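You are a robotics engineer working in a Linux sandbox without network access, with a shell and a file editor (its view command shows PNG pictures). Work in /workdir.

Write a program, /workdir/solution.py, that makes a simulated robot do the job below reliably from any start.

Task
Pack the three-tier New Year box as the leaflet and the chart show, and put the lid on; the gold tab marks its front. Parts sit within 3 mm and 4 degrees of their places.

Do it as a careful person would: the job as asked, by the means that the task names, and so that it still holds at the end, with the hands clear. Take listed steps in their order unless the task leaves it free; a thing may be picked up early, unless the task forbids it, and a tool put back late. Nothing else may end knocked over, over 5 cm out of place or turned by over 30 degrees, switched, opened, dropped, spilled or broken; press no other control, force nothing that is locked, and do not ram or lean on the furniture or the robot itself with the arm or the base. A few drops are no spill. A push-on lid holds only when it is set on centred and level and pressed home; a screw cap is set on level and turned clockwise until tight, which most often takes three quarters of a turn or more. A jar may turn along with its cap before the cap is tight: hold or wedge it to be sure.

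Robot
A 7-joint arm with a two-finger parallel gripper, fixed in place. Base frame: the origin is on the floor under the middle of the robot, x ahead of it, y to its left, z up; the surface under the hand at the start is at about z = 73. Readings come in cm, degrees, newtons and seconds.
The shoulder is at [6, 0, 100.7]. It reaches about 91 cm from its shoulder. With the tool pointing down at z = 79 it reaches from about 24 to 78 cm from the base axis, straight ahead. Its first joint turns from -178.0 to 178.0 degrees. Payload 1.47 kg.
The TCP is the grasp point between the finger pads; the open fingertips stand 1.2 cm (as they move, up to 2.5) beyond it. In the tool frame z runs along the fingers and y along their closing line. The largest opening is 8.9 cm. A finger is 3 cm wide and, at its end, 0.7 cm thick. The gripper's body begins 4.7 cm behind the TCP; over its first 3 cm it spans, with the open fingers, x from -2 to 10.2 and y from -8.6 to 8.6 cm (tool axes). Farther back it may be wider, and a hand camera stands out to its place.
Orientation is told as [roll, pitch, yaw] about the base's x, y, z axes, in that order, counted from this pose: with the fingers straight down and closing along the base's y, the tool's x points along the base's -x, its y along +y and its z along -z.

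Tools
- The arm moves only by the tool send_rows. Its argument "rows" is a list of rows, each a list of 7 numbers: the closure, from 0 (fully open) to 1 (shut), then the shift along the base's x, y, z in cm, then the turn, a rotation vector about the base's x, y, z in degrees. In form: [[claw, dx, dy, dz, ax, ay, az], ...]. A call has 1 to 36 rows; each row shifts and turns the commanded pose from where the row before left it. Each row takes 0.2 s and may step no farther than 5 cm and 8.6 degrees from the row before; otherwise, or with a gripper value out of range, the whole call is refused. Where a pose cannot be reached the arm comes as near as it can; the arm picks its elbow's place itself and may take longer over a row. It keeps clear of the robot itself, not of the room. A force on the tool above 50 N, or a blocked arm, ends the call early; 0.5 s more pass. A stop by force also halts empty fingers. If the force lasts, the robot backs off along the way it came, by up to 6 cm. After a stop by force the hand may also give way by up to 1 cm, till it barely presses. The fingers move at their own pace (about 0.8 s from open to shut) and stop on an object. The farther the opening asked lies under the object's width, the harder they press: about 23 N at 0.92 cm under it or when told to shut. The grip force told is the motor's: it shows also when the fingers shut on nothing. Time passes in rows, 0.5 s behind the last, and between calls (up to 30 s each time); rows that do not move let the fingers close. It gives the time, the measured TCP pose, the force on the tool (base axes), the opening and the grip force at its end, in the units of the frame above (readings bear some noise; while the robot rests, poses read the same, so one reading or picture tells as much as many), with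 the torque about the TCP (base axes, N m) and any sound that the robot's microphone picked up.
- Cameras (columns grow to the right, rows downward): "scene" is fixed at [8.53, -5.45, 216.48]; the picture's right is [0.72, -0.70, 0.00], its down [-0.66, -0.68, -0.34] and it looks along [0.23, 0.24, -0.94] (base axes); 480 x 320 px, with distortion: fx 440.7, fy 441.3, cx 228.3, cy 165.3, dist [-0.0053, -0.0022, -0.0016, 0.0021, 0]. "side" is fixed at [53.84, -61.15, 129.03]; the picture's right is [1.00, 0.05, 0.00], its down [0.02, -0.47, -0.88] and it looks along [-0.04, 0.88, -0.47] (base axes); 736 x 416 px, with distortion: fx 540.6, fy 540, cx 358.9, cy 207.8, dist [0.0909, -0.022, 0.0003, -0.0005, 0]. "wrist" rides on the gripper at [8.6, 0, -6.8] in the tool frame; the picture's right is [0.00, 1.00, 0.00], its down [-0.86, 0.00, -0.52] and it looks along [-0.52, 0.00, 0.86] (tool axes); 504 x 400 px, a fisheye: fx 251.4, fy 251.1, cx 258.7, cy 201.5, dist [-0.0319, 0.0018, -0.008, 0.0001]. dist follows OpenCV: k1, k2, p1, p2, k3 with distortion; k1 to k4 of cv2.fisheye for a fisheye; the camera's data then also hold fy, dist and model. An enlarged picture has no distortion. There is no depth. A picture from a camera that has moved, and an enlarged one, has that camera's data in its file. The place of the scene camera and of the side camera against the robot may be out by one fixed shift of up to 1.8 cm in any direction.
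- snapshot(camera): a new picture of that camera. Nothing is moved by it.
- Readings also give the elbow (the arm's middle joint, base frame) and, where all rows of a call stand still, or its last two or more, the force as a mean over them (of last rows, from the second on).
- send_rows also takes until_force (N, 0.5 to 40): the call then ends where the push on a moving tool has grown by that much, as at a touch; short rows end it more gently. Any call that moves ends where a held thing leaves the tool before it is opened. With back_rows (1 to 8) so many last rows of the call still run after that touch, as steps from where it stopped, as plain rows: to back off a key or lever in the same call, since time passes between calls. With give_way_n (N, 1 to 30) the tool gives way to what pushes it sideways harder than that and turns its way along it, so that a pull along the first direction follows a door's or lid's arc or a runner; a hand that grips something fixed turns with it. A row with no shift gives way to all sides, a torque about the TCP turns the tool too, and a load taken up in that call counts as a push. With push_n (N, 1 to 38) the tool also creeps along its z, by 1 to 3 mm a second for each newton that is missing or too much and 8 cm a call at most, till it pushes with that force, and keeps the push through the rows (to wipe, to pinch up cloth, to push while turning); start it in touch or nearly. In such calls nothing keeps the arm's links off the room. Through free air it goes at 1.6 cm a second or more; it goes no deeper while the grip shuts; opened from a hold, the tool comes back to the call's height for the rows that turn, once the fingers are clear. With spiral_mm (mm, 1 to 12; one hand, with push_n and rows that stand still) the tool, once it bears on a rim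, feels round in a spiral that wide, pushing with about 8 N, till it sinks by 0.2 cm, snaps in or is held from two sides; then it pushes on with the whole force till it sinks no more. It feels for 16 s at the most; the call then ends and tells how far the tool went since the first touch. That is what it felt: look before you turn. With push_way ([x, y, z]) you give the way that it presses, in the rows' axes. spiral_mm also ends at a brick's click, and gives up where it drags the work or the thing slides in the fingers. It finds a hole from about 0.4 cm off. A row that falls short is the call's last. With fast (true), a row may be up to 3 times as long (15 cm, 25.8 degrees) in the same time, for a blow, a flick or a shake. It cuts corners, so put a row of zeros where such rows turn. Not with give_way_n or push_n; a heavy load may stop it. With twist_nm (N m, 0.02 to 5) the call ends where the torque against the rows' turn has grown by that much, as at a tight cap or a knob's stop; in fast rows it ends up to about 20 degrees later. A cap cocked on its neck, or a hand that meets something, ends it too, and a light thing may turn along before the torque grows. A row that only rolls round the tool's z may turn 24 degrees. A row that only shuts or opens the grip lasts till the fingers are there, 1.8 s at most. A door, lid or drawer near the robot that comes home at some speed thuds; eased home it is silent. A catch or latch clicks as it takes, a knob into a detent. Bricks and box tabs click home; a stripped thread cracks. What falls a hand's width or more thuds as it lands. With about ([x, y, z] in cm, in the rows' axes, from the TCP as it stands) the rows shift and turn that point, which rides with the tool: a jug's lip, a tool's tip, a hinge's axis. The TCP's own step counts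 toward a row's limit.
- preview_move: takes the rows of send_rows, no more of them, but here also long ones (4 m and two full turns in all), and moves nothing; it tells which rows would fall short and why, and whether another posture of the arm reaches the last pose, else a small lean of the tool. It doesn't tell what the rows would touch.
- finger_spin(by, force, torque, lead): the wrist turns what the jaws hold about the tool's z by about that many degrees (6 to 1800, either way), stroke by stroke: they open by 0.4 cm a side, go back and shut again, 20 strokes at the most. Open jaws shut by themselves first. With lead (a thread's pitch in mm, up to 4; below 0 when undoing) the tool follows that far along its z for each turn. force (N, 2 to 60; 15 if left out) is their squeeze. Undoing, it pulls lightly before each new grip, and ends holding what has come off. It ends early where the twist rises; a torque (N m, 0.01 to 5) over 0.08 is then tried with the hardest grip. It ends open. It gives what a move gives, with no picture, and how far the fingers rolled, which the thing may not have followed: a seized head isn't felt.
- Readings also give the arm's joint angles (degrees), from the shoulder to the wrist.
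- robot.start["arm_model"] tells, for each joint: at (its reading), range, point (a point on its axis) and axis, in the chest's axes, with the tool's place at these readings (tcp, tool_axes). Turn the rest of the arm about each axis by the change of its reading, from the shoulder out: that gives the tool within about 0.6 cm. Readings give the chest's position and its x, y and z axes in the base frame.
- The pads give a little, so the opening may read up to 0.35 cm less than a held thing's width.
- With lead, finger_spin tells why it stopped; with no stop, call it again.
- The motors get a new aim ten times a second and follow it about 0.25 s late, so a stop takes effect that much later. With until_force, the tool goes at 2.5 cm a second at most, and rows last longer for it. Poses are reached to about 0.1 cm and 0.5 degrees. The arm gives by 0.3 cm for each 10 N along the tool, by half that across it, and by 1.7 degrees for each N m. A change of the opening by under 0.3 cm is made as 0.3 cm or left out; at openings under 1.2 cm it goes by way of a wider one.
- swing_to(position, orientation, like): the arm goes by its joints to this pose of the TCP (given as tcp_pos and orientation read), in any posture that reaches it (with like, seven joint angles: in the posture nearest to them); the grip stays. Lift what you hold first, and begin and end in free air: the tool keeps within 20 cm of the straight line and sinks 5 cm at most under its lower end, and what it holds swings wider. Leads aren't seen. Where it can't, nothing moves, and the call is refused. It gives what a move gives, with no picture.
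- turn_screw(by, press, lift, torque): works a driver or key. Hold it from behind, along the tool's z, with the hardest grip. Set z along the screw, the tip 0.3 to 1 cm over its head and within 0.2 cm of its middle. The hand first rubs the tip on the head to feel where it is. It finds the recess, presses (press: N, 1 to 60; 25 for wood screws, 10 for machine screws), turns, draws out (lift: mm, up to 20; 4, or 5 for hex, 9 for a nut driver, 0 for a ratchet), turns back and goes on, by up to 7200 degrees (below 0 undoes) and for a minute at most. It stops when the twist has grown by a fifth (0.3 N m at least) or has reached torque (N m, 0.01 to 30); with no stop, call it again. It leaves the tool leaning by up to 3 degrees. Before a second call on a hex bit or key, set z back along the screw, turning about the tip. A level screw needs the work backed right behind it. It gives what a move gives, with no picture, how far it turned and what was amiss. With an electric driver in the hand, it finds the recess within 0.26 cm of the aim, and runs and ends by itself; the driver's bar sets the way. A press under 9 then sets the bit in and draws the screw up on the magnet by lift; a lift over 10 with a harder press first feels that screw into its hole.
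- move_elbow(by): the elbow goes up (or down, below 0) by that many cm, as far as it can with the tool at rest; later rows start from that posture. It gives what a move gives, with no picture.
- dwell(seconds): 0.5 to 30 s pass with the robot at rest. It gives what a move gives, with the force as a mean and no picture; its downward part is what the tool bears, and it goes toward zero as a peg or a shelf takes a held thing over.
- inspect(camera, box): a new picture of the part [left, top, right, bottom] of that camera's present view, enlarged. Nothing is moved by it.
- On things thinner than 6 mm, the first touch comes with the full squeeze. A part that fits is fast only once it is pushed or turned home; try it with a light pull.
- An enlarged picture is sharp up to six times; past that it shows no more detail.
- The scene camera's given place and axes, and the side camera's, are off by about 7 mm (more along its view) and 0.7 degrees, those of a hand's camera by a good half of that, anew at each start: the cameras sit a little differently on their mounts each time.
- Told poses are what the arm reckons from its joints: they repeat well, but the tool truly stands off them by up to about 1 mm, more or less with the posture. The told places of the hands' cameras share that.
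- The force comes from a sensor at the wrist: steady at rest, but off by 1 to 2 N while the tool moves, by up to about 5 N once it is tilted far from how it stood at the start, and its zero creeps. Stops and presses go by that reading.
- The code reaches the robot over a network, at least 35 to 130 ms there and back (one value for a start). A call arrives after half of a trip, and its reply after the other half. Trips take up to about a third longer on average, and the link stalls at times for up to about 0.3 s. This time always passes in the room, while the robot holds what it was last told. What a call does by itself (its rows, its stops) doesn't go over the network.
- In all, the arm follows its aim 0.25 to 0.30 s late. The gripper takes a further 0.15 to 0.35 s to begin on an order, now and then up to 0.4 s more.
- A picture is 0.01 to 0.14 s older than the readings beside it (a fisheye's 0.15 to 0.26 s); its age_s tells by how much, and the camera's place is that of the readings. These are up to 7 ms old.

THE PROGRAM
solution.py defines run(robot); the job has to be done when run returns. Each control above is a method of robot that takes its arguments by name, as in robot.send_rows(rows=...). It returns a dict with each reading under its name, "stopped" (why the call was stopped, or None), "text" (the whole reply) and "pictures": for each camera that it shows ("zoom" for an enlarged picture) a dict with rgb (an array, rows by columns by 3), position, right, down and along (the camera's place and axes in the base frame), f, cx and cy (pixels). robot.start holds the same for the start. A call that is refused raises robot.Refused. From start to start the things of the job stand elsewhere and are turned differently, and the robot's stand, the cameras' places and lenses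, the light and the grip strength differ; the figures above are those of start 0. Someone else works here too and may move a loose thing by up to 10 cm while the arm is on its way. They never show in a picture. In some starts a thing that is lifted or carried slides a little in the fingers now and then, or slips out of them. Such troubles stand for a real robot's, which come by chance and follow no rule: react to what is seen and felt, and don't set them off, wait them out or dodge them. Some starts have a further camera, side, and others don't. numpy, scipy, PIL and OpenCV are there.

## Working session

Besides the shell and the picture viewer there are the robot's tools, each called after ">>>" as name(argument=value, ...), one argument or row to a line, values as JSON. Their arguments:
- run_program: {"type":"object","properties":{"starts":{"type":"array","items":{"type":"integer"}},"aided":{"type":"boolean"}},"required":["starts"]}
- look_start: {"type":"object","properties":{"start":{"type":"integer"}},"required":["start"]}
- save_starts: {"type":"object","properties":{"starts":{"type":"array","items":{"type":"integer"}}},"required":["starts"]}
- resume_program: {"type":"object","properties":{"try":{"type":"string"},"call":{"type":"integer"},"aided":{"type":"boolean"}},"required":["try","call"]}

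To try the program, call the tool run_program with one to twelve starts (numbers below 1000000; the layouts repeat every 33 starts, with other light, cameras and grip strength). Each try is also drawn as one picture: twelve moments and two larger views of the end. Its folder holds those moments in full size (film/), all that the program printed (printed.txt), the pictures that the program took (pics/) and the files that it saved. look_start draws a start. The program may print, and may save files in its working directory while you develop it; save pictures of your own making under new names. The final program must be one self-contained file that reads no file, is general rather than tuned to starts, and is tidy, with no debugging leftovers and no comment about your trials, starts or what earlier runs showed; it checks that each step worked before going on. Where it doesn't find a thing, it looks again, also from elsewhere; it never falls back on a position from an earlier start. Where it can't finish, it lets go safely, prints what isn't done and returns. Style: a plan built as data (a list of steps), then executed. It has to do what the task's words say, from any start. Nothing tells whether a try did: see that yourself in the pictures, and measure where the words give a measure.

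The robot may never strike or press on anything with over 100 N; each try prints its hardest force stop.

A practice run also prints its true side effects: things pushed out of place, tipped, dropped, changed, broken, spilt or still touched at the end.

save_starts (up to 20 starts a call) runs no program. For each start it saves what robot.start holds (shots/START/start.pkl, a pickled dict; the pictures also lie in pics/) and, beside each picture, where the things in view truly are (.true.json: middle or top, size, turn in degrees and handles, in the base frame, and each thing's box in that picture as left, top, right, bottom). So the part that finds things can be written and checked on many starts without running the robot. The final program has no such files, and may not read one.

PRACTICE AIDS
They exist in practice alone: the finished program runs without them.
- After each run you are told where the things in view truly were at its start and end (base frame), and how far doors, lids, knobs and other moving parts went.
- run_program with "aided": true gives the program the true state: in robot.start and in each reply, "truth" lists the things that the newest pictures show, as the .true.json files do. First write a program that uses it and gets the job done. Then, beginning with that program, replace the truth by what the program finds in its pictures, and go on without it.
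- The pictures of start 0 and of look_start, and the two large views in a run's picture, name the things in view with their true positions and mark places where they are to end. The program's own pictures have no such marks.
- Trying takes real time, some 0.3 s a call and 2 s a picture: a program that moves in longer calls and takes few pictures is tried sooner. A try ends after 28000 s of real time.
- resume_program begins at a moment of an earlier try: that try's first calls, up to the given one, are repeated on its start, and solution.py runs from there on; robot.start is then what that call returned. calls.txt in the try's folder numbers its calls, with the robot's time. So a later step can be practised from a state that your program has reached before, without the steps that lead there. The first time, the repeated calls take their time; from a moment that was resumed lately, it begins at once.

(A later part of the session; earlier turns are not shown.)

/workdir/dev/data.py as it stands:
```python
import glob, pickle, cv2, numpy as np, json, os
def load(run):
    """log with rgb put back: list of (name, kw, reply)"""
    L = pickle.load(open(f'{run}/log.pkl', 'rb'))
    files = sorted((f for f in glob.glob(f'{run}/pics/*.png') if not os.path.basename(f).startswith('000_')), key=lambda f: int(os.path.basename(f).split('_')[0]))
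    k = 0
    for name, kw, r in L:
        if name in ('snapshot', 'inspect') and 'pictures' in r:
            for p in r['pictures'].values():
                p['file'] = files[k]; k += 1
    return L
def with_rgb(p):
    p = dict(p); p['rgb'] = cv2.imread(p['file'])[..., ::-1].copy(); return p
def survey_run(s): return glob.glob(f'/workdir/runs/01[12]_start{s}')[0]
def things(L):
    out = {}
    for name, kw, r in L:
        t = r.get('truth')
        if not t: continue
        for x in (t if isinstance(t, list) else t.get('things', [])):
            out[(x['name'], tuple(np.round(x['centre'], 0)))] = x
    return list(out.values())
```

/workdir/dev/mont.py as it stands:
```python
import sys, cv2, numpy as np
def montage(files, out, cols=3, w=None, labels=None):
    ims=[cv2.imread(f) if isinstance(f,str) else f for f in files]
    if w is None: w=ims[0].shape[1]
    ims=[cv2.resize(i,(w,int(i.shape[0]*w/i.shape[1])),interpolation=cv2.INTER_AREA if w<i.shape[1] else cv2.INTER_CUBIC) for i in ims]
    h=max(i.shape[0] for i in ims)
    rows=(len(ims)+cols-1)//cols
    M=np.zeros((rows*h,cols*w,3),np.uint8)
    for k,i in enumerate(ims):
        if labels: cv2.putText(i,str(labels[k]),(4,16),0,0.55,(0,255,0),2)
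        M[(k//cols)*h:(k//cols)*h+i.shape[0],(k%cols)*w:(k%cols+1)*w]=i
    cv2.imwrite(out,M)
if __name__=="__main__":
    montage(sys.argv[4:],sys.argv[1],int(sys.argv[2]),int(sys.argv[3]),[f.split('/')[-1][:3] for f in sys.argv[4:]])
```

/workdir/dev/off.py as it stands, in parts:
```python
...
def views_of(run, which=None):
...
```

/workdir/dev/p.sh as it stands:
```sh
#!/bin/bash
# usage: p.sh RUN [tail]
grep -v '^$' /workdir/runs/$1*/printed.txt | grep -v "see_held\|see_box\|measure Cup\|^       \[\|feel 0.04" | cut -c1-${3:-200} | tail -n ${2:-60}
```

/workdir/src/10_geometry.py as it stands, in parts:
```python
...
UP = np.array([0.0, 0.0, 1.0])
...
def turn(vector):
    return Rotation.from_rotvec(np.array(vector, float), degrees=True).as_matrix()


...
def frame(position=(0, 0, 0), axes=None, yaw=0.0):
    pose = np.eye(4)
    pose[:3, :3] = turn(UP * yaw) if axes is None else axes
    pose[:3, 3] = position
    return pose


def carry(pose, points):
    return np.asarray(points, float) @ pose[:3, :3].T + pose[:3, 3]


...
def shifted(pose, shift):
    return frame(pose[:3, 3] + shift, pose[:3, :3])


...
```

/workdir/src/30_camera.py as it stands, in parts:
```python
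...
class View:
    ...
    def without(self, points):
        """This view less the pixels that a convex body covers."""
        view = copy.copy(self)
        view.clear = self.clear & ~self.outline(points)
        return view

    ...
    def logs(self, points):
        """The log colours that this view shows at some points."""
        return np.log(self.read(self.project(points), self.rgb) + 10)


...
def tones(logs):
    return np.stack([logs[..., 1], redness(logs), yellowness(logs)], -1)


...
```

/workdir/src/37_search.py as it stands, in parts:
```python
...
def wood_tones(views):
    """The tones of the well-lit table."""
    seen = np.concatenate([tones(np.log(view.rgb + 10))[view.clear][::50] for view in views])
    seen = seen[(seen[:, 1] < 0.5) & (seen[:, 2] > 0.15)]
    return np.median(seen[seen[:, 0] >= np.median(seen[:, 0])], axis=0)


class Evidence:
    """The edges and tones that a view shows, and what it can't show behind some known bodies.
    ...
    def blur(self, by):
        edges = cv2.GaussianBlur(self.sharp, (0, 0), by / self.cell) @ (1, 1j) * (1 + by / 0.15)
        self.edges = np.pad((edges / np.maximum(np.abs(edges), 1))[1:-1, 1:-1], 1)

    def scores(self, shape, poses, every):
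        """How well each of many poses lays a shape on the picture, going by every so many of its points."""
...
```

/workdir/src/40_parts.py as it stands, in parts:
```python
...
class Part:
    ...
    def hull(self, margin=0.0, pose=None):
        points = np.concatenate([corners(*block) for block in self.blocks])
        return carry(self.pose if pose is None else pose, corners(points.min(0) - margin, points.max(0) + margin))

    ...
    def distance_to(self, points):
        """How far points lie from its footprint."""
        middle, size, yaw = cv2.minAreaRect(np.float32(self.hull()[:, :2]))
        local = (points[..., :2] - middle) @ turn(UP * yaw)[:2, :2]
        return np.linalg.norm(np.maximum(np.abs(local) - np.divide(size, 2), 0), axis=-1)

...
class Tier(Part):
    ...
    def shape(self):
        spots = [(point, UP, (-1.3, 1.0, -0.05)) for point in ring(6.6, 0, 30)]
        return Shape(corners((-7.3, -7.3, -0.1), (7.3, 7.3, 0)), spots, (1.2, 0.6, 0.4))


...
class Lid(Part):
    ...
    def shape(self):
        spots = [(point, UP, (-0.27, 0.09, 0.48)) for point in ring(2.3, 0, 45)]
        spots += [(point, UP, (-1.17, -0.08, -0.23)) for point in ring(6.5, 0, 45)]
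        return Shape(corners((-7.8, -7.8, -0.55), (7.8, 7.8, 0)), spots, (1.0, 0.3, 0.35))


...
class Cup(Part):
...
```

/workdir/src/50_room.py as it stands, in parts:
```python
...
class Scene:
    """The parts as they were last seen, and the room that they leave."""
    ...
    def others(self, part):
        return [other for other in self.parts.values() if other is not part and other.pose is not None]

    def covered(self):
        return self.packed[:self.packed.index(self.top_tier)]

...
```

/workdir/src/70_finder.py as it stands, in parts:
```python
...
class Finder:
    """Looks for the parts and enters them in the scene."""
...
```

```bash
cd /workdir; dev/p.sh 027 400 190 | tail -n +25 | head -230
```

```text
   [163] STATE step bottom tier: taro
   [169] refine Cup taro: at [63.43  5.6  76.62] yaw 0.0 tilt 0.0 d [-0.16  0.06  0.03] sup 0.84
   [171] lower f4.0: -0.01 over; side [0.   0.04] [-0.   0.1  0.2] F [-0.1, -0.2, 0.1] roll 6 
   [177] lower f3.0: 0.46 over; side [ 0.03 -0.01] [-0.2   0.   -0.03] F [0.1, -0.1, -0.1] roll -42 STOP
   [182] refine Cup taro: at [42.86 28.27 77.71] yaw 79.4 tilt 0.0 d [ 0.03  0.03 -0.04] sup 0.88
taro: off [-0.04  0.03 -0.04] turn [ 0.   0.  -0.1] support 0.88
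done: bottom tier: taro
   [182] STATE step bottom tier: carrot
   [188] refine Cup carrot: at [57.82 40.01 75.62] yaw 30.0 tilt 0.0 d [-0.11  0.02 -0.08] sup 0.79
   [190] lower f4.0: 0.07 over; side [0.03 0.06] [-0.  -0.1 -0. ] F [-0.6, -0.2, -0.2] roll 8 
   [196] lower f3.0: 0.46 over; side [ 0.03 -0.02] [ 0.    0.2  -0.16] F [-0.2, 0.1, -0.1] roll -41 STOP
   [201] refine Cup carrot: at [36.73 24.06 77.72] yaw 79.3 tilt 0.0 d [ 0.04  0.02 -0.03] sup 0.85
carrot: off [ 0.04 -0.01 -0.03] turn [0. 0. 0.] support 0.85
done: bottom tier: carrot
   [201] STATE step bottom tier: lotus root
   [207] refine Cup lotus root: at [73.77 13.11 76.56] yaw 15.0 tilt 0.0 d [-0.05 -0.06 -0.17] sup 0.77
   [209] lower f4.0: -0.06 over; side [ 0.08 -0.01] [ 0.1 -0.3  0.1] F [-0.2, -0.4, -0.2] roll -4 
   [212] INJECT at row 1 hand [67.58, 16.88, 82.17]
lotus root: the lotus root slipped out of the fingers
   [214] STATE step bottom tier: lotus root
   [240] likeliest 206000: at [75.08  8.18 75.77] up [-0.18  0.69 -0.7 ] score 0.50
   [246] likeliest 27500: at [75.11  8.21 75.8 ] up [-0.6   0.35 -0.72] score 0.52
   [246] LOCATED lotus root middle [75.62  7.92 76.35] up [ 0.69  0.   -0.72] score 0.52 truth ([75.6, 8.0, 76.2], 135)
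   [246] NEXT lotus root of 73 ways: width 4.55 open 7.0 pick [75.78  7.82 78.14] up [ 0.11 -0.   -0.99] -> place [57.21 12.   76.81] up [-0.5   0.   -0.87] part up [ 0.98  0.   -0.17]
   [248] retrace Cup lotus root: at [75.11  8.19 75.8 ] yaw 149.0 tilt 43.3 d [ 0.04 -0.03 -0.03] sup 0.94
   [248] refine Cup lotus root: at [75.11  8.19 75.8 ] yaw 149.0 tilt 43.3 d [ 0.04 -0.03 -0.03] sup 0.94
   [250] lower f4.0: -0.02 over; side [0.   0.01] [0.08 0.23 0.12] F [-0.2, -0.2, -0.7] roll 37 
   [254] lower f3.0: 1.54 over; side [-0.77 -0.01] [ 0.19 -0.03 -0.13] F [-0.6, -0.4, -0.2] roll 13 STOP
   [282] likeliest 206000: at [55.35 12.02 76.61] up [0.78 0.62 0.02] score 0.47
   [288] likeliest 27500: at [55.31 11.96 76.54] up [0.34 0.94 0.02] score 0.45
   [288] LOCATED lotus root middle [56.17 11.99 76.45] up [1. 0. 0.] score 0.45 truth ([56.1, 12.0, 76.3], 90)
   [288] NEXT lotus root of 93 ways: width 4.55 open 7.0 pick [55.1  11.97 77.55] up [ 0.64 -0.   -0.77] -> place [56.62 12.   76.92] up [-0.47  0.   -0.88] part up [0.37 0.   0.93]
   [290] retrace Cup lotus root: at [55.31 11.97 76.35] yaw -175.0 tilt 90.0 d [-0.1  -0.    0.04] sup 0.80
   [290] refine Cup lotus root: at [55.31 11.97 76.35] yaw -175.0 tilt 90.0 d [-0.1  -0.    0.04] sup 0.80
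   [292] lower f4.0: 0.07 over; side [ 0.09 -0.01] [ 0.22 -0.2   0.09] F [0.1, 0.0, -0.4] roll 13 
   [296] lower f3.0: 1.72 over; side [-0.83 -0.05] [-0.07 -0.   -0.18] F [-0.4, -0.5, -0.6] roll 13 STOP
   [310] refine Cup lotus root: at [56.7  12.4  76.61] yaw 15.0 tilt 0.0 d [-0.1  -0.05 -0.13] sup 0.78
   [312] lower f4.0: 0.01 over; side [-0.02  0.04] [-0.1 -0.1 -0. ] F [-0.3, -0.4, -0.7] roll -1 
   [318] lower f3.0: 0.46 over; side [ 0.09 -0.04] [-0.2  -0.1   0.17] F [-0.3, -0.9, 0.0] roll -33 STOP
   [323] refine Cup lotus root: at [38.67 34.52 77.69] yaw 79.5 tilt 0.0 d [ 0.07  0.01 -0.06] sup 0.86
lotus root: off [ 0.04  0.05 -0.06] turn [0.  0.  0.1] support 0.86
done: bottom tier: lotus root
   [323] STATE step bottom tier: kelp roll
   [327] NEXT kelp roll of 64 ways: width 4.55 open 7.0 pick [83.64  7.1  76.58] up [ 0.34  0.   -0.94] -> place [55.51 12.   76.47] up [ 0.34  0.   -0.94] part up [0. 0. 1.]
   [329] refine Cup kelp roll: at [84.05  7.11 75.58] yaw 0.0 tilt 0.0 d [-0.09  0.01 -0.18] sup 0.76
   [331] lower f4.0: -0.06 over; side [-0.01  0.04] [ 0.17 -0.   -0.19] F [-0.2, 0.0, -0.9] roll 5 
   [335] lower f3.0: 1.79 over; side [0.64 0.07] [-0.13 -0.1   0.09] F [-0.1, -0.1, -0.1] roll 14 STOP
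   [343] refine Cup kelp roll: at [56.05 11.84 76.62] yaw 15.0 tilt 0.0 d [-0.04 -0.08 -0.11] sup 0.75
   [345] lower f4.0: -0.05 over; side [-0.    0.03] [ 0.   0.3 -0.1] F [-0.3, -0.4, -0.7] roll -2 
   [348] INJECT at row 7 hand [38.39, 25.68, 84.54]
kelp roll: the kelp roll slipped out of the fingers
   [350] STATE step bottom tier: kelp roll
   [376] likeliest 206000: at [38.33 29.14 79.89] up [ 0.01  0.01 -1.  ] score 0.40
   [382] likeliest 27500: at [38.3  29.17 81.77] up [ 0.   -0.01  1.  ] score 0.24
   [382] LOCATED kelp roll middle [38.3  29.15 81.06] up [ 0. -0.  1.] score 0.24 truth ([38.3, 29.2, 80.5], 180)
   [388] likeliest 53000: at [24.14 16.1  76.03] up [ 0.06 -0.26  0.96] score 0.08
   [394] likeliest 53000: at [51.32 31.07 75.25] up [-0.73 -0.63 -0.26] score 0.07
   [400] likeliest 53000: at [61.93 47.57 75.62] up [-0.94  0.25 -0.23] score 0.16
   [406] likeliest 172000: at [42.92 27.83 80.1 ] up [ 0.24 -0.1   0.97] score 0.17
   [412] likeliest 172000: at [38.19 29.21 79.55] up [-0.   -0.04 -1.  ] score 0.32
   [418] likeliest 27500: at [38.33 29.2  81.52] up [0. 0. 1.] score 0.24
   [418] LOCATED kelp roll middle [38.31 29.15 81.02] up [-0. -0.  1.] score 0.24 truth ([38.3, 29.2, 80.5], 180)
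   [424] likeliest 172000: at [38.31 29.14 79.89] up [-0.   -0.01 -1.  ] score 0.50
   [430] likeliest 27500: at [38.34 29.14 81.71] up [0.01 0.01 1.  ] score 0.24
   [430] LOCATED kelp roll middle [38.31 29.12 81.1 ] up [-0.  0.  1.] score 0.24 truth ([38.3, 29.2, 80.5], 180)
   [436] likeliest 172000: at [38.74 29.5  79.94] up [-0.54  0.15 -0.83] score 0.25
   [442] likeliest 27500: at [38.38 29.18 81.86] up [-0.02  0.03  1.  ] score 0.24
   [442] LOCATED kelp roll middle [38.28 29.13 81.14] up [-0.  0.  1.] score 0.24 truth ([38.3, 29.2, 80.5], 180)
   [448] likeliest 172000: at [36.73 24.18 78.77] up [-0.17  0.13  0.98] score 0.18
   [454] likeliest 172000: at [50.41  1.11 75.55] up [-0.02  0.05  1.  ] score 0.14
   [506] likeliest 206000: at [38.31 29.16 79.72] up [ 0.01 -0.   -1.  ] score 0.37
   [512] likeliest 27500: at [38.29 29.18 81.66] up [-0.01  0.02  1.  ] score 0.24
   [512] LOCATED kelp roll middle [38.29 29.16 81.08] up [ 0. -0.  1.] score 0.24 truth ([38.3, 29.2, 80.5], 180)
   [518] likeliest 53000: at [34.53 73.92 76.57] up [-0.22  0.03  0.98] score 0.20
   [524] likeliest 53000: at [91.97 32.32 76.7 ] up [-0.44 -0.25 -0.86] score 0.11
   [530] likeliest 53000: at [68.41 48.25 77.03] up [ 0.02  0.08 -1.  ] score 0.31
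   [536] likeliest 27500: at [68.19 48.29 77.26] up [-0.03  0.15 -0.99] score 0.32
   [536] LOCATED kelp roll middle [68.17 48.25 78.2 ] up [ 0. -0. -1.] score 0.32 truth ([38.3, 29.2, 80.5], 180)
   [542] likeliest 53000: at [69.1  48.17 76.26] up [ 0.02 -0.08 -1.  ] score 0.23
   [548] likeliest 27500: at [68.54 48.28 76.81] up [ 0.05  0.01 -1.  ] score 0.31
   [548] LOCATED kelp roll middle [68.51 48.24 77.63] up [-0.  0. -1.] score 0.31 truth ([38.3, 29.2, 80.5], 180)
   [554] likeliest 172000: at [43.27 28.96 79.92] up [ 0.08 -0.16  0.98] score 0.17
   [560] likeliest 172000: at [38.36 29.19 79.73] up [ 0.   -0.01 -1.  ] score 0.35
   [566] likeliest 27500: at [38.37 29.16 81.71] up [-0.05  0.01  1.  ] score 0.23
   [566] LOCATED kelp roll middle [38.31 29.14 81.1 ] up [-0.  0.  1.] score 0.23 truth ([38.3, 29.2, 80.5], 180)
   [572] likeliest 172000: at [38.34 29.2  79.85] up [-0.01  0.03 -1.  ] score 0.46
   [578] likeliest 27500: at [38.3  29.17 81.82] up [-0.   -0.04  1.  ] score 0.23
   [578] LOCATED kelp roll middle [38.31 29.14 81.05] up [ 0. -0.  1.] score 0.23 truth ([38.3, 29.2, 80.5], 180)
   [584] likeliest 172000: at [36.7  23.99 78.2 ] up [-0.06 -0.11  0.99] score 0.16
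   [590] likeliest 172000: at [50.46  0.98 75.59] up [-0.06 -0.04  1.  ] score 0.16
   [596] likeliest 172000: at [62.61 17.36 76.95] up [-0.68  0.31  0.66] score 0.15
   [596] NEXT kelp roll of 72 ways: width 4.55 open 7.0 pick [67.44 47.42 79.62] up [ 0.77 -0.   -0.64] -> place [60.3   9.85 76.81] up [-0.5   0.   -0.87] part up [ 0.98  0.   -0.17]
   [598] retrace Cup kelp roll: at [68.27 48.18 77.39] yaw -131.1 tilt 0.0 d [-0.01 -0.12 -0.02] sup 0.24
   [598] refine Cup kelp roll: at [68.27 48.18 77.39] yaw -131.1 tilt 0.0 d [-0.01 -0.12 -0.02] sup 0.24
kelp roll: the kelp roll is not where it was
   [600] STATE step bottom tier: kelp roll
   [626] likeliest 206000: at [68.81 48.22 77.06] up [ 0.06  0.02 -1.  ] score 0.31
   [632] likeliest 27500: at [68.78 48.19 77.15] up [ 0.05  0.01 -1.  ] score 0.31
   [632] LOCATED kelp roll middle [68.75 48.22 78.04] up [ 0.  0. -1.] score 0.31 truth ([38.3, 29.2, 80.5], 180)
   [638] likeliest 53000: at [68.47 49.05 75.35] up [ 0.16  0.2  -0.97] score 0.18
   [644] likeliest 53000: at [70.45 49.76 76.99] up [ 0.65  0.36 -0.67] score 0.14
   [650] likeliest 53000: at [47.71 59.74 78.05] up [ 0.   -0.28  0.96] score 0.17
   [656] likeliest 172000: at [76.37 39.93 75.72] up [-0.9   0.28  0.32] score 0.25
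   [662] likeliest 27500: at [76.61 39.88 75.65] up [-0.93  0.1   0.35] score 0.22
   [668] likeliest 172000: at [69.04 48.12 76.17] up [-0.06  0.13 -0.99] score 0.16
   [674] likeliest 172000: at [63.34 46.8  75.02] up [-0.97 -0.1  -0.24] score 0.23
   [680] likeliest 27500: at [62.89 46.86 75.49] up [-0.94  0.23 -0.27] score 0.22
   [686] likeliest 172000: at [68.74 48.47 76.03] up [-0.01 -0.06 -1.  ] score 0.20
   [692] likeliest 172000: at [64.8  35.49 76.31] up [-0.05 -0.09  0.99] score 0.18
   [698] likeliest 172000: at [73.71 38.69 75.31] up [-0.95 -0.1  -0.29] score 0.20
   [698] NEXT kelp roll of 64 ways: width 4.55 open 7.0 pick [68.01 47.4  79.46] up [ 0.77  0.   -0.64] -> place [60.3   9.85 76.81] up [-0.5   0.   -0.87] part up [ 0.98  0.   -0.17]
   [700] retrace Cup kelp roll: at [68.81 48.2  77.23] yaw -132.0 tilt 0.0 d [-0.02 -0.06 -0.01] sup 0.37
   [700] refine Cup kelp roll: at [68.81 48.2  77.23] yaw -132.0 tilt 0.0 d [-0.02 -0.06 -0.01] sup 0.37
kelp roll: the kelp roll is not where it was
   [702] STATE step bottom tier: kelp roll
   [728] likeliest 206000: at [68.67 48.08 77.3 ] up [ 0.02  0.04 -1.  ] score 0.31
   [734] likeliest 27500: at [68.08 48.3  77.36] up [-0.19 -0.01 -0.98] score 0.31
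   [734] LOCATED kelp roll middle [68.08 48.21 78.4 ] up [-0.  0. -1.] score 0.31 truth ([38.3, 29.2, 80.5], 180)
   [740] likeliest 53000: at [69.24 48.89 75.08] up [-0.03  0.04 -1.  ] score 0.19
   [746] likeliest 53000: at [48.1  59.01 78.56] up [-0.22  0.45  0.87] score 0.17
   [752] likeliest 53000: at [70.96 49.54 76.75] up [-0.74 -0.28 -0.62] score 0.13
   [758] likeliest 172000: at [76.55 39.85 75.61] up [-0.9   0.32  0.31] score 0.23
   [764] likeliest 27500: at [76.43 39.95 75.64] up [-0.92  0.19  0.35] score 0.21
   [770] likeliest 172000: at [68.87 47.9  76.82] up [-0.18 -0.09 -0.98] score 0.16
   [776] likeliest 172000: at [62.67 46.9  76.46] up [-0.6  -0.77 -0.21] score 0.17
   [782] likeliest 172000: at [69.17 47.74 77.21] up [-0.21  0.11 -0.97] score 0.24
   [788] likeliest 27500: at [68.62 48.19 77.43] up [ 0.02  0.03 -1.  ] score 0.31
   [788] LOCATED kelp roll middle [68.63 48.27 78.2 ] up [ 0. -0. -1.] score 0.31 truth ([38.3, 29.2, 80.5], 180)
   [794] likeliest 172000: at [64.75 35.45 76.26] up [-0.07 -0.06  1.  ] score 0.18
   [800] likeliest 172000: at [76.46 39.82 75.68] up [-0.96  0.04  0.29] score 0.20
   [800] NEXT kelp roll of 76 ways: width 4.55 open 7.0 pick [67.42 47.33 79.82] up [ 0.77  0.   -0.64] -> place [60.3   9.85 76.81] up [-0.5   0.   -0.87] part up [ 0.98  0.   -0.17]
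   [802] retrace Cup kelp roll: at [68.12 48.12 77.62] yaw -127.1 tilt 0.0 d [ 0.04 -0.08 -0.05] sup 0.28
   [802] refine Cup kelp roll: at [68.12 48.12 77.62] yaw -127.1 tilt 0.0 d [ 0.04 -0.08 -0.05] sup 0.28
kelp roll: the kelp roll is not where it was
   [804] STATE step bottom tier: kelp roll
   [830] likeliest 206000: at [68.22 48.31 77.07] up [-0.13  0.09 -0.99] score 0.31
   [836] likeliest 27500: at [68.14 48.27 77.13] up [-0.13  0.13 -0.98] score 0.32
   [836] LOCATED kelp roll middle [68.15 48.28 78.11] up [ 0.  0. -1.] score 0.32 truth ([38.3, 29.2, 80.5], 180)
   [842] likeliest 53000: at [68.45 48.71 76.19] up [ 0.13  0.07 -0.99] score 0.23
   [848] likeliest 27500: at [68.93 48.17 77.14] up [-0.09 -0.05 -0.99] score 0.30
   [848] LOCATED kelp roll middle [68.89 48.18 78.01] up [-0.  0. -1.] score 0.30 truth ([38.3, 29.2, 80.5], 180)
   [854] likeliest 53000: at [47.7  59.72 77.66] up [-0.14  0.01  0.99] score 0.23
   [860] likeliest 27500: at [47.64 59.7  77.81] up [-0.11  0.01  0.99] score 0.17
   [866] likeliest 53000: at [70.45 49.78 76.97] up [-0.53  0.53 -0.66] score 0.15
   [872] likeliest 172000: at [74.78 37.8  75.75] up [-0.87 -0.4  -0.28] score 0.25
   [878] likeliest 27500: at [76.5  39.88 75.64] up [-0.76 -0.55  0.33] score 0.20
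   [884] likeliest 172000: at [69.1  48.25 76.4 ] up [-0.09  0.   -1.  ] score 0.17
   [890] likeliest 172000: at [62.67 47.12 75.41] up [-0.95  0.23 -0.19] score 0.21
   [896] likeliest 172000: at [69.44 47.84 77.  ] up [ 0.15 -0.23 -0.96] score 0.21
   [902] likeliest 172000: at [64.81 35.45 76.32] up [-0.08  0.07  0.99] score 0.18
   [908] likeliest 172000: at [76.42 39.83 75.6 ] up [-0.84  0.47  0.29] score 0.19
   [908] NEXT kelp roll of 72 ways: width 4.55 open 7.0 pick [67.44 47.43 79.54] up [ 0.77 -0.   -0.64] -> place [60.3   9.85 76.81] up [-0.5   0.   -0.87] part up [ 0.98  0.   -0.17]
   [910] retrace Cup kelp roll: at [68.31 48.2  77.28] yaw -129.8 tilt 0.0 d [-0.04 -0.17  0.01] sup 0.24
   [910] refine Cup kelp roll: at [68.31 48.2  77.28] yaw -129.8 tilt 0.0 d [-0.04 -0.17  0.01] sup 0.24
   [912] lower f4.0: 2.93 over; side [2.2  0.03] [0.05 0.1  0.13] F [-0.1, -0.3, -1.3] roll -13 STOP
kelp roll: the fingers met something beside the kelp roll
   [914] NEXT kelp roll of 68 ways: width 4.55 open 7.0 pick [67.21 48.1  79.53] up [ 0.77 -0.   -0.64] -> place [60.3   9.85 76.81] up [-0.5   0.   -0.87] part up [ 0.98  0.   -0.17]
   [916] retrace Cup kelp roll: at [68.3  48.17 77.28] yaw -174.8 tilt 0.0 d [ 0.01 -0.02  0.01] sup 0.28
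   [916] refine Cup kelp roll: at [68.3  48.17 77.28] yaw -174.8 tilt 0.0 d [ 0.01 -0.02  0.01] sup 0.28
   [918] lower f4.0: 3.65 over; side [ 2.78 -0.06] [0.14 0.2  0.13] F [0.4, -0.1, -1.4] roll 33 STOP
kelp roll: the fingers met something beside the kelp roll
   [920] NEXT kelp roll of 56 ways: width 4.55 open 7.0 pick [68.4  47.08 79.52] up [ 0.77  0.   -0.64] -> place [60.3   9.85 76.81] up [-0.5   0.   -0.87] part up [ 0.98  0.   -0.17]
   [924] retrace Cup kelp roll: at [68.27 48.16 77.25] yaw -84.8 tilt 0.0 d [0.01 0.03 0.02] sup 0.26
   [924] refine Cup kelp roll: at [68.27 48.16 77.25] yaw -84.8 tilt 0.0 d [0.01 0.03 0.02] sup 0.26
   [926] lower f4.0: 3.44 over; side [2.64 0.06] [-0.2 -0.   0. ] F [-0.9, -0.6, -0.8] roll -58 STOP
kelp roll: the fingers met something beside the kelp roll
   [928] NEXT kelp roll of 36 ways: width 4.55 open 7.0 pick [67.57 47.31 79.5 ] up [ 0.77  0.   -0.64] -> place [60.3   9.85 76.81] up [-0.5   0.   -0.87] part up [ 0.98  0.   -0.17]
   [930] retrace Cup kelp roll: at [68.31 48.21 77.22] yaw -129.8 tilt 0.0 d [-0.06  0.01  0.04] sup 0.24
   [930] refine Cup kelp roll: at [68.31 48.21 77.22] yaw -129.8 tilt 0.0 d [-0.06  0.01  0.04] sup 0.24
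   [932] lower f4.0: -0.01 over; side [-0.01 -0.01] [0.41 0.   0.07] F [0.0, -0.2, -1.2] roll -13 
kelp roll: the fingers did not get hold of the kelp roll
   [935] STATE step bottom tier: kelp roll
   [961] likeliest 206000: at [70.3  50.14 77.2 ] up [-0.07  0.01 -1.  ] score 0.32
   [967] likeliest 27500: at [70.12 50.1  77.24] up [-0.02  0.04 -1.  ] score 0.31
   [967] LOCATED kelp roll middle [70.07 50.17 78.11] up [ 0.  0. -1.] score 0.31 truth ([38.3, 29.2, 80.5], 180)
   [973] likeliest 53000: at [70.41 50.71 75.83] up [-0.13  0.05 -0.99] score 0.22
   [979] likeliest 53000: at [47.6  59.66 77.73] up [ 0.17 -0.02  0.99] score 0.17
   [985] likeliest 53000: at [78.76 62.29 76.34] up [-0.44  0.22  0.87] score 0.11
   [991] likeliest 172000: at [77.44 41.26 75.71] up [-0.94  0.08  0.33] score 0.30
   [997] likeliest 27500: at [77.46 41.31 75.68] up [-0.91  0.19  0.36] score 0.25
   [997] LOCATED kelp roll middle [76.91 40.75 75.34] up [0.94 0.   0.34] score 0.25 truth ([38.3, 29.2, 80.5], 180)
   [1003] likeliest 172000: at [65.55 48.19 75.26] up [-0.95  0.06 -0.31] score 0.18
   [1009] likeliest 172000: at [64.39 48.86 75.75] up [-0.74  0.62 -0.27] score 0.28
   [1015] likeliest 27500: at [64.37 49.03 75.39] up [-0.7   0.66 -0.28] score 0.24
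   [1015] LOCATED kelp roll middle [64.95 49.63 75.57] up [ 0.97 -0.   -0.26] score 0.24 truth ([38.3, 29.2, 80.5], 180)
   [1021] likeliest 172000: at [50.3  46.29 76.33] up [0.05 0.1  0.99] score 0.20
   [1027] likeliest 172000: at [64.8  35.25 76.16] up [-0.18  0.01  0.98] score 0.18
   [1033] likeliest 172000: at [76.6  41.99 75.56] up [-0.75 -0.58  0.33] score 0.24
   [1039] likeliest 27500: at [77.46 41.25 75.73] up [-0.63 -0.69  0.36] score 0.23
   [1039] LOCATED kelp roll middle [76.99 40.65 75.27] up [ 0.94 -0.    0.33] score 0.23 truth ([38.3, 29.2, 80.5], 180)
   [1039] NEXT kelp roll of 44 ways: width 4.55 open 7.0 pick [69.44 49.27 79.53] up [ 0.77 -0.   -0.64] -> place [60.3   9.85 76.81] up [-0.5   0.   -0.87] part up [ 0.98  0.   -0.17]
   [1041] retrace Cup kelp roll: at [70.08 50.17 77.32] yaw -125.1 tilt 0.0 d [-0.   -0.01 -0.03] sup 0.39
   [1041] refine Cup kelp roll: at [70.08 50.17 77.32] yaw -125.1 tilt 0.0 d [-0.   -0.01 -0.03] sup 0.39
   [1043] lower f4.0: 3.82 over; side [2.89 0.04] [-0.08  0.4  -0.02] F [-0.8, 0.1, -0.6] roll -17 STOP
kelp roll: the fingers met something beside the kelp roll
Stopped: the fingers met something beside the kelp roll. Not done: bottom tier: kelp roll; bottom tier: check; make room round the box; middle tier: check; top tier: check
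real time 2864 s, cpu 1104 s, 1046 calls
```

View /workdir/runs/027_start39/film.png

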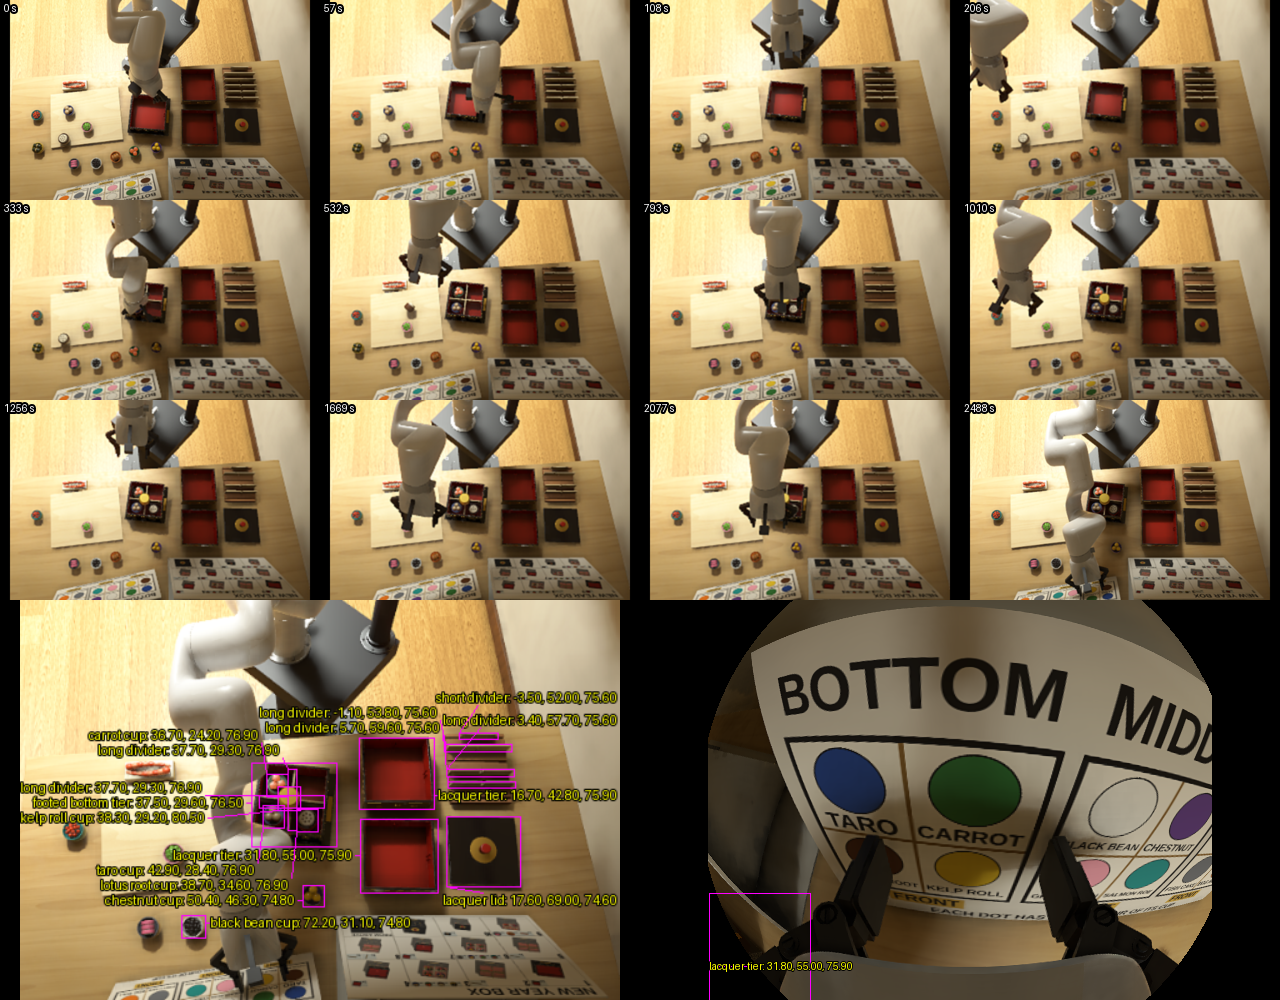

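```bash
cd /workdir; ls dev; sed -n 1,60p dev/show.py; ls runs/027_start39/pics | sed -n '1,5p'; python3 dev/show.py 027 3 400 372 374 376 378 380 382
```

```text
build.sh
cases.pkl
cfg.py
collect.py
data.py
debug.py
drops.py
e50.py
e51.py
e52.py
ed.py
exp1.py
exp_phys.py
exp_phys2.py
exp_survey.py
harness.py
inject.py
lib0.py
meas.py
meas2.py
meas3.py
meas4.py
meas5.py
mont.py
mos.py
off.py
offs.py
ov.py
p.sh
res.py
show.py
slips.py
state.py
t1.py
t10.py
t11.py
t12.py
t13.py
t14.py
t15.py
t16.py
t17.py
t18.py
t19.py
t2.py
t20.py
t21.py
t22.py
t23.py
t24.py
t25.py
t26.py
t27.py
t28.py
t3.py
t30.pkl
t30.py
t31.py
t4.py
t40.py
t40.sh
t41.py
t42.py
t43.py
t43.sh
t44.py
t45.py
t46.py
t46.sh
t47.py
t48.py
t5.py
t6.py
t7.py
t8.py
t9.py
taps.py
tr2.py
trace.py
tru.py
truth.py
import sys; from data import *; from mont import montage
run=glob.glob(f'/workdir/runs/{sys.argv[1]}*')[0]; L=load(run); cols=int(sys.argv[2]); w=int(sys.argv[3])
ks=[]
for a in sys.argv[4:]:
    if '-' in a: lo,hi=map(int,a.split('-')); ks+=list(range(lo,min(hi+1,len(L))))
    else: ks.append(int(a))
ks=[k for k in ks if L[k][0] in('snapshot','inspect')]
montage([list(L[k][2]['pictures'].values())[0]['file'] for k in ks],'/workdir/view/m.png',cols,w,ks)
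000_scene.json
000_scene.png
000_side.json
000_side.png
000_wrist.json
```

```bash
cd /workdir; cat dev/t46.sh; cat dev/t46.py; cat dev/ov.py
```

```text
export OMP_NUM_THREADS=1 OPENBLAS_NUM_THREADS=1; (python3 t46.py $1 0 "$2" > /tmp/a.txt 2>&1 &  python3 t46.py $1 1 "$2" > /tmp/b.txt 2>&1; wait); cat /tmp/a.txt /tmp/b.txt
python3 -c "
import pickle,cv2,numpy as np
ims=pickle.load(open('/tmp/t40_0.pkl','rb'))+pickle.load(open('/tmp/t40_1.pkl','rb'))
while len(ims)%9: ims.append(ims[0]*0)
cv2.imwrite('/workdir/view/m.png',np.vstack([np.hstack(ims[i:i+9]) for i in range(0,len(ims),9)]))"
"""offline: locate on the drop pictures, then again with the part masked (false score). t46.py KINDS half [code]"""
from t40 import *
import off
class H: pass
if len(sys.argv)>3: exec(sys.argv[3], off.__dict__)
D=[d for d in drops() if any(k in d['kind'] for k in sys.argv[1].split(','))]; D=D[int(sys.argv[2])::2]; out=[]
for d in D:
    if d['run']=='37' and d['call']==147: continue
    t0=time.time(); sc=scene_of(d); h=H(); h.scene=sc; F=Finder(h); F.views_round=lambda *a: d['views']; sc.packed=[sc.parts[n] for n in d['packed']]
    part=KIND[d['kind']](d['name']); part.stood=d['source']
    at=d['pose']; back=(d['source'][:3,3]-at[:3,3])*(1,1,0); mid=at[:3,3]+back*min(1,4/np.linalg.norm(back))
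    score,P=F.locate(part,mid,12); t1=time.time()-t0
    v=d['views'][1]; im=bgr(v.rgb).copy(); c=part.hull(pose=P).mean(0)
    key='divider' if 'Div' in d['kind'] else 'tier' if d['kind']=='Tier' else d['name'].split()[0]
    t=min([x for x in d['truth'] if key in x['name']],key=lambda x:np.linalg.norm(x['centre']-c),default=None)
    false=None
    if not os.environ.get('NOFALSE'):
        F.views_round=lambda *a: [w.without(part.hull(0.8,P)) for w in d['views']]; false,Q=F.locate(part,mid,12)
        for q in v.project(carry(Q,part.shape().edges(carry(np.linalg.inv(Q),v.eye))[0].points)): cv2.circle(im,tuple(np.int32(q)),1,(0,0,255),-1)
    print(d['run'],d['call'],'%.0fs'%t1,'score %.2f'%score,'false',false and round(float(false),2),np.round(c,1),'tilt %.0f'%np.degrees(np.arccos(min(1,P[2,2]))),t and (np.round(c-t['centre'],1),t['tilt']),'in box' if sc.top_tier.distance_to(c)==0 else '',flush=True)
    for q in v.project(carry(P,part.shape().edges(carry(np.linalg.inv(P),v.eye))[0].points)): cv2.circle(im,tuple(np.int32(q)),1,(0,255,0),-1)
    s=150 if 'Cup' in d['kind'] else 330
    im=cv2.resize(cv2.getRectSubPix(im,(s,s),tuple(map(float,v.project(c)))),(200,200)); cv2.putText(im,f"{d['run']}:{d['call']}",(2,12),0,0.45,(255,0,0),1); out.append(im)
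pickle.dump(out,open(f'/tmp/t40_{sys.argv[2]}.pkl','wb'))
"""overlay of located poses: ov.py RUN call... (calls with a LOCATED line)"""
import sys; from off import *
run=glob.glob(f'/workdir/runs/{sys.argv[1]}*')[0]; ks=list(map(int,sys.argv[2:]))
V,L=views_of(run,set(k-j for k in ks for j in (0,2,4,6,8,10))); V={v.call:v for v in V}
KIND={k.__name__:k for k in (Tier,BottomTier,Lid,Rack,Tray,Cup,Divider,CrossDivider,ShortDivider)}
err=[e[2]['camera_error'] for e in L if 'camera_error' in e[2]]
if not err: err=[pickle.load(open(sorted(glob.glob(run+'/state_*.pkl'))[0],'rb'))['error']]
rows=[]
for k in ks:
    d=[x for x in L[k][2]['dbg'] if x[0]=='locate'][-1]; part=KIND[d[1]](d[2]); P=d[4]; ims=[]
    for j in (8,4,2,0):
        if k-j not in V: ims.append(np.zeros((300,300,3),np.uint8)); continue
        v=V[k-j]; v.camera.error=err[-1]; im=bgr(v.rgb).copy()
        for q in v.project(carry(P,part.shape().edges(carry(np.linalg.inv(P),v.eye))[0].points)): cv2.circle(im,tuple(np.int32(q)),2,(0,255,0),-1)
        im=cv2.resize(im,(300,300),interpolation=cv2.INTER_AREA); cv2.putText(im,str(k-j),(2,12),0,0.45,(255,0,0),1); ims.append(im)
    rows.append(np.hstack(ims))
cv2.imwrite('/workdir/view/m.png',np.vstack(rows))
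```

View /workdir/view/m.png

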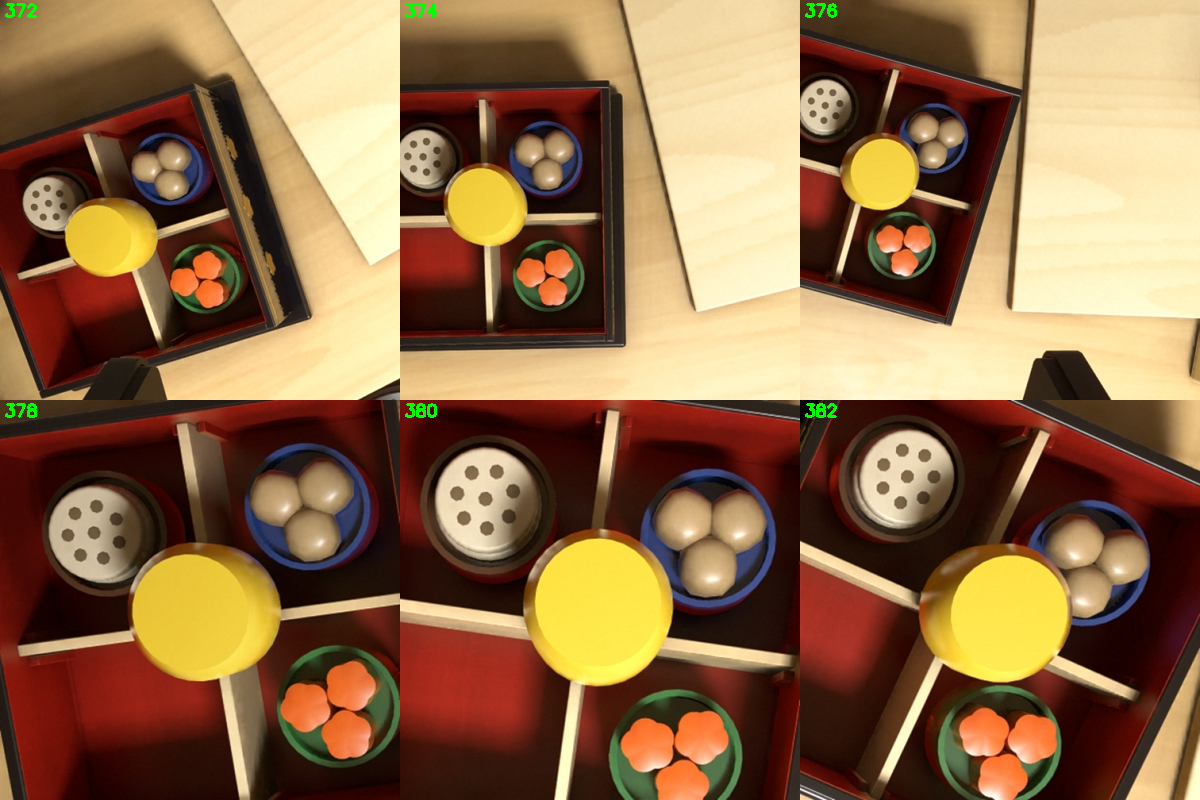

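```bash
cd /workdir/dev; cat off.py; cat t40.py; cat > t49.py <<'E'
from off import *
run=glob.glob('/workdir/runs/027*')[0]
ks=[372,374,376,378,380,382,236,238,240,242,244,246,526,528,530,532,534,536]
V,L=views_of(run,set(ks)|set(range(3,30)))
V={v.call:v for v in V}
for i in range(0,len(ks),3): print(ks[i:i+3], wood_tones([V[k] for k in ks[i:i+3]]))
S=[v for k,v in V.items() if k<30]
print('survey',wood_tones(S)); 
for v in S: print(v.call, wood_tones([v]))
E
python3 t49.py
```

```text
"""offline helpers: exec the sources, build Views from logs"""
import sys, glob, types
sys.path.insert(0, '/workdir/dev')
from data import *
from mont import montage
for f in sorted(glob.glob('/workdir/src/*.py')): exec(compile(open(f).read(), f, 'exec'))
class FakeRobot:
    def __init__(s, run, L):
        s.start = dict(L[0][2]); s.start['pictures'] = {k: dict(v, rgb=cv2.imread(f'{run}/pics/000_{k}.png')[..., ::-1].copy()) for k, v in s.start['pictures'].items()}
def views_of(run, which=None):
    L = load(run); out = []
    if 'wrist' in L[0][2]['pictures']:
        rb = FakeRobot(run, L); arm = Arm(rb); cam = Camera(rb, arm)
    else:
        S = pickle.load(open(sorted(glob.glob(run + '/state_*.pkl'))[0], 'rb')); arm = Arm(types.SimpleNamespace(start=L[0][2])); cam = types.SimpleNamespace(seat=S['seat'], error=S['error'])
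    for k, (name, kw, r) in enumerate(L):
        if 'tcp_pos' in r and name != 'start': arm.read(r)
        if name in ('snapshot', 'inspect') and 'pictures' in r and (which is None or k in which):
            v = View(with_rgb(list(r['pictures'].values())[0]), arm.pose, arm.gap, cam); v.call = k; out.append(v)
    return out, L
def bgr(a): return np.ascontiguousarray(np.clip(a, 0, 255).astype(np.uint8)[..., ::-1]) if a.ndim == 3 else cv2.cvtColor(np.clip(a, 0, 255).astype(np.uint8), cv2.COLOR_GRAY2BGR)
def tagged(s, batch='014'):
    """views of a collection run, with the camera calibrated"""
    run=f'/workdir/runs/{batch}_start{s}'; V,L=views_of(run); cam=V[0].camera
    for v in V: v.tag=L[v.call][2].get('tag'); v.truth=L[v.call][2].get('truth') or []
    C=[v for v in V if v.tag=='calib']; C=C[1:] if s==10 else C
    t=[x for x in C[-1].truth if 'footed' in x['name']][0]
    bot=Tier('b',frame(np.r_[t['centre'][:2],80]-toward(t['yaw']-90)*0.4,yaw=t['yaw']))
    f=f'{run}/calib.pkl'
    if os.path.exists(f): cam.error,bot.pose=pickle.load(open(f,'rb'))
    else: calibrate(cam,bot,C); pickle.dump((cam.error,bot.pose),open(f,'wb'))
    return V,L,bot
S12=[0,2,4,5,7,8,10,13,14,17,20,22]
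from drops import *
import time
cv2.setNumThreads(1)
KIND={k.__name__:k for k in (Tier,BottomTier,Lid,Rack,Tray,Cup,Divider,CrossDivider,ShortDivider)}
def scene_of(d):
    sc=Scene(); sc.parts={n:KIND[k](n,p) for n,(k,p) in d['parts'].items()}; return sc
ring=lambda r,z,step=15:[toward(a)*r+UP*z for a in range(0,360,step)]
def shape_of(d):
    if d['kind']=='Cup':
        food,wall=np.reshape(Cup.foods[d['name']],(2,3))
        spots=[(toward(a)*2.2+UP*z,toward(a)*0.5,wall) for z in (-0.4,-1.8) for a in range(0,360,45)]+[(p,-UP,wall) for p in ring(1.2,-2.6,90)]
        spots+=[(toward(a)*1.0+UP*0.5,UP+0.3*toward(a),food) for a in range(0,360,60)]
        return Shape(ring(2.3,0)+ring(2.3,-1.95)+ring(1.85,-2.65),spots,(1.0,0.35,0.45))
    k=KIND[d['kind']]
    return Shape(corners(*k.blocks[0]),[((x*k.half,0,z),(0,s,0),(-0.1,-0.03,-0.06)) for x in (-0.9,-0.3,0.3,0.9) for z in (-0.6,-3) for s in (1,-1)],(1.3,0.14,0.25))
ST={'Cup':[(0,0,0),(90,0,0),(135,0,0),(180,0,0)],'Divider':[(0,0,0),(90,0,0),(90,0,0),(90,0,0)]}
def sample(w,kind,sc,middle,reach,n,random):
    st=turn(np.array(ST['Cup' if kind=='Cup' else 'Divider'],float))
    poses=np.tile(np.eye(4),(n,1,1))
    tilt=random.normal(0,18,(n,3))*(random.random((n,1))<0.6)
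    poses[:,:3,:3]=turn(tilt)@turn(UP*random.uniform(0,360,(n,1)))@st[random.integers(len(st),size=n)]
    mid=w.points.mean(0); spots=middle+random.normal(0,reach/2,(n,3))
    top=np.max([np.where(p.distance_to(spots)<5,p.hull()[:,2].max(),TABLE+1) for p in sc.others(None)],axis=0)
    low=((w.points[::3]-mid)@poses[:,2,:3].T).min(0)
    spots[:,2]=TABLE+(top-TABLE)*random.uniform(-0.3,1,n).clip(0)-low
    poses[:,:3,3]=spots-poses[:,:3,:3]@mid
    return poses
if __name__=='__main__':
    D=[d for d in drops() if sys.argv[1] in d['kind']]; D=D[int(sys.argv[2])::2]; out=[]
    for d in D:
        if d['run']=='37' and d['call']==147: continue
        t0=time.time(); random=np.random.default_rng(1); sc=scene_of(d); w=shape_of(d); views=d['views']
        at=d['pose']; back=(d['source'][:3,3]-at[:3,3])*(1,1,0); mid=at[:3,3]+back*min(1,4/np.linalg.norm(back))
        poses=sample(w,d['kind'],sc,mid,12,200000,random)
        for p in sc.others(None):
            if isinstance(p,Cup if d['kind']=='Cup' else Divider): views=[v.without(p.hull(0.1 if 'Div' in d['kind'] else -0.3)) for v in views]
        g,score=likeliest(w,views,poses,random)
        P,sup=fit(w,d['views'],g,(0.3,0.3,0.3,4,4,4),(0.15,0.1))
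        key='divider' if 'Div' in d['kind'] else d['name'].split()[0]
        T=[x for x in d['truth'] if key in x['name']]
        c=lambda P: carry(P,KIND[d['kind']]('').hull(pose=frame()).mean(0))
        t=min(T,key=lambda x:np.linalg.norm(x['centre']-c(P)),default=None)
        print(d['run'],d['call'],'%.0fs'%(time.time()-t0),np.round(c(P),1),'tilt %.0f'%np.degrees(np.arccos(P[2,2])),'sup %.2f score %.2f'%(sup,score),t and (np.round(c(P)-t['centre'],1),t['tilt']),flush=True)
        v=d['views'][1]; im=bgr(v.rgb).copy()
        for q in v.project(carry(P,w.edges(carry(np.linalg.inv(P),v.eye))[0].points)): cv2.circle(im,tuple(np.int32(q)),1,(0,255,0),-1)
        s=150 if 'Cup' in d['kind'] else 320
        im=cv2.resize(cv2.getRectSubPix(im,(s,s),tuple(map(float,v.project(c(P))))),(200,200)); cv2.putText(im,f"{d['run']}:{d['call']}",(2,12),0,0.45,(255,0,0),1); out.append(im)
    pickle.dump(out,open(f'/tmp/t40_{sys.argv[2]}.pkl','wb'))
[372, 374, 376] [5.497168   0.07847166 0.2400217 ]
[378, 380, 382] [5.3752785  0.11918879 0.3737936 ]
[236, 238, 240] [5.433722   0.10875893 0.255579  ]
[242, 244, 246] [5.411646   0.11607218 0.2657032 ]
[526, 528, 530] [5.0875964  0.19671011 0.42415714]
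[532, 534, 536] [5.1416636  0.20116472 0.42703772]
survey [5.389072   0.13843203 0.35013437]
4 [5.556828   0.01904821 0.35020256]
6 [5.5093884  0.06630135 0.3472743 ]
8 [5.4553213  0.11167002 0.30935144]
10 [5.3936276  0.12686682 0.33282614]
12 [5.123964   0.18419409 0.358706  ]
14 [4.8751974  0.1478095  0.26003027]
16 [4.9698133  0.15066051 0.25818157]
18 [5.09375    0.20592809 0.39326954]
20 [5.2257466  0.16967273 0.33204818]
22 [5.4026775  0.12869167 0.28768206]
24 [5.433722   0.12062788 0.3085475 ]
26 [5.463832   0.10745955 0.33816147]
28 [5.3565865  0.19579792 0.3939042 ]
```

```bash
cd /workdir/dev; cat > rs.py <<'E'
"""offline: scene from a state pickle, views from the run"""
from off import *
import off, time
cv2.setNumThreads(1)
def scene_from(run, call):
    S=pickle.load(open(f'{run}/state_{call}.pkl','rb')); sc=Scene()
    for kind,d in S['parts']:
        p=getattr(off,kind)(d['name']); p.__dict__.update(d); sc.parts[p.name]=p
    sc.packed,sc.papers,sc.spread=[sc.parts[n] for n in S['packed']],S['papers'],S['spread']
    return sc,S
def get(run,state,ks):
    run=glob.glob(f'/workdir/runs/{run}*')[0]; sc,S=scene_from(run,state); V,L=views_of(run,set(ks)); V[0].camera.error=S['error']
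    h=types.SimpleNamespace(scene=sc); return sc,Finder(h),{v.call:v for v in V},L
E
cat > t49.py <<'E'
from rs import *
np.set_printoptions(precision=2,suppress=True,linewidth=200)
sc,F,V,L=get('027',350,[372,374,376,378,380,382])
part=sc.parts['kelp roll']; part.pose=None
P=frame((38.31,29.15,79.7),turn((180,0,0))); Q=frame((38.3,29.17,81.77))
for ks in ([372,374,376],[378,380,382]):
    views=[V[k] for k in ks]
    masked=views
    for other in sc.others(part):
        if other.falls == part.falls and other.rough_grips and other not in sc.covered():
            masked = [view.without(other.hull(0.1 - 0.4 * other.perches)) for view in masked]
    bodies=[(o.pose,o.blocks) for o in sc.others(part) if o.distance_to(P[:3,3])<25]
    wood=wood_tones(masked); sh=part.shape(); print(wood)
    for v in masked:
        e=Evidence(v,P[:3,3],wood,bodies); e.blur(0.06)
        print(e.scores(sh,np.array([P,shifted(P,UP*0.2),Q]),1), tones(v.logs(carry(P,[[(0,0,-2.65),(1,0,-2.65)]])))-wood)
print(Cup.foods['kelp roll'])
E
python3 t49.py
```

```text
[5.5  0.07 0.24]
[0.31 0.29 0.14] [[[-0.15  0.09  0.94]
  [-0.15  0.1   0.92]]]
[0.4  0.42 0.12] [[[-0.12  0.07  0.88]
  [-0.12  0.08  0.88]]]
[0.45 0.45 0.1 ] [[[-0.1   0.07  0.78]
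  [-0.11  0.07  0.81]]]
[5.46 0.12 1.03]
[0.23 0.25 0.26] [[[-0.11  0.04  0.13]
  [-0.12  0.04  0.12]]]
[0.21 0.22 0.26] [[[ 0.02 -0.02  0.06]
  [ 0.02 -0.02  0.06]]]
[0.15 0.16 0.21] [[[ 0.02 -0.02 -0.  ]
  [ 0.01 -0.01  0.03]]]
(-1.06, -0.16, 0.06, -0.06, -0.01, 0.59)
```

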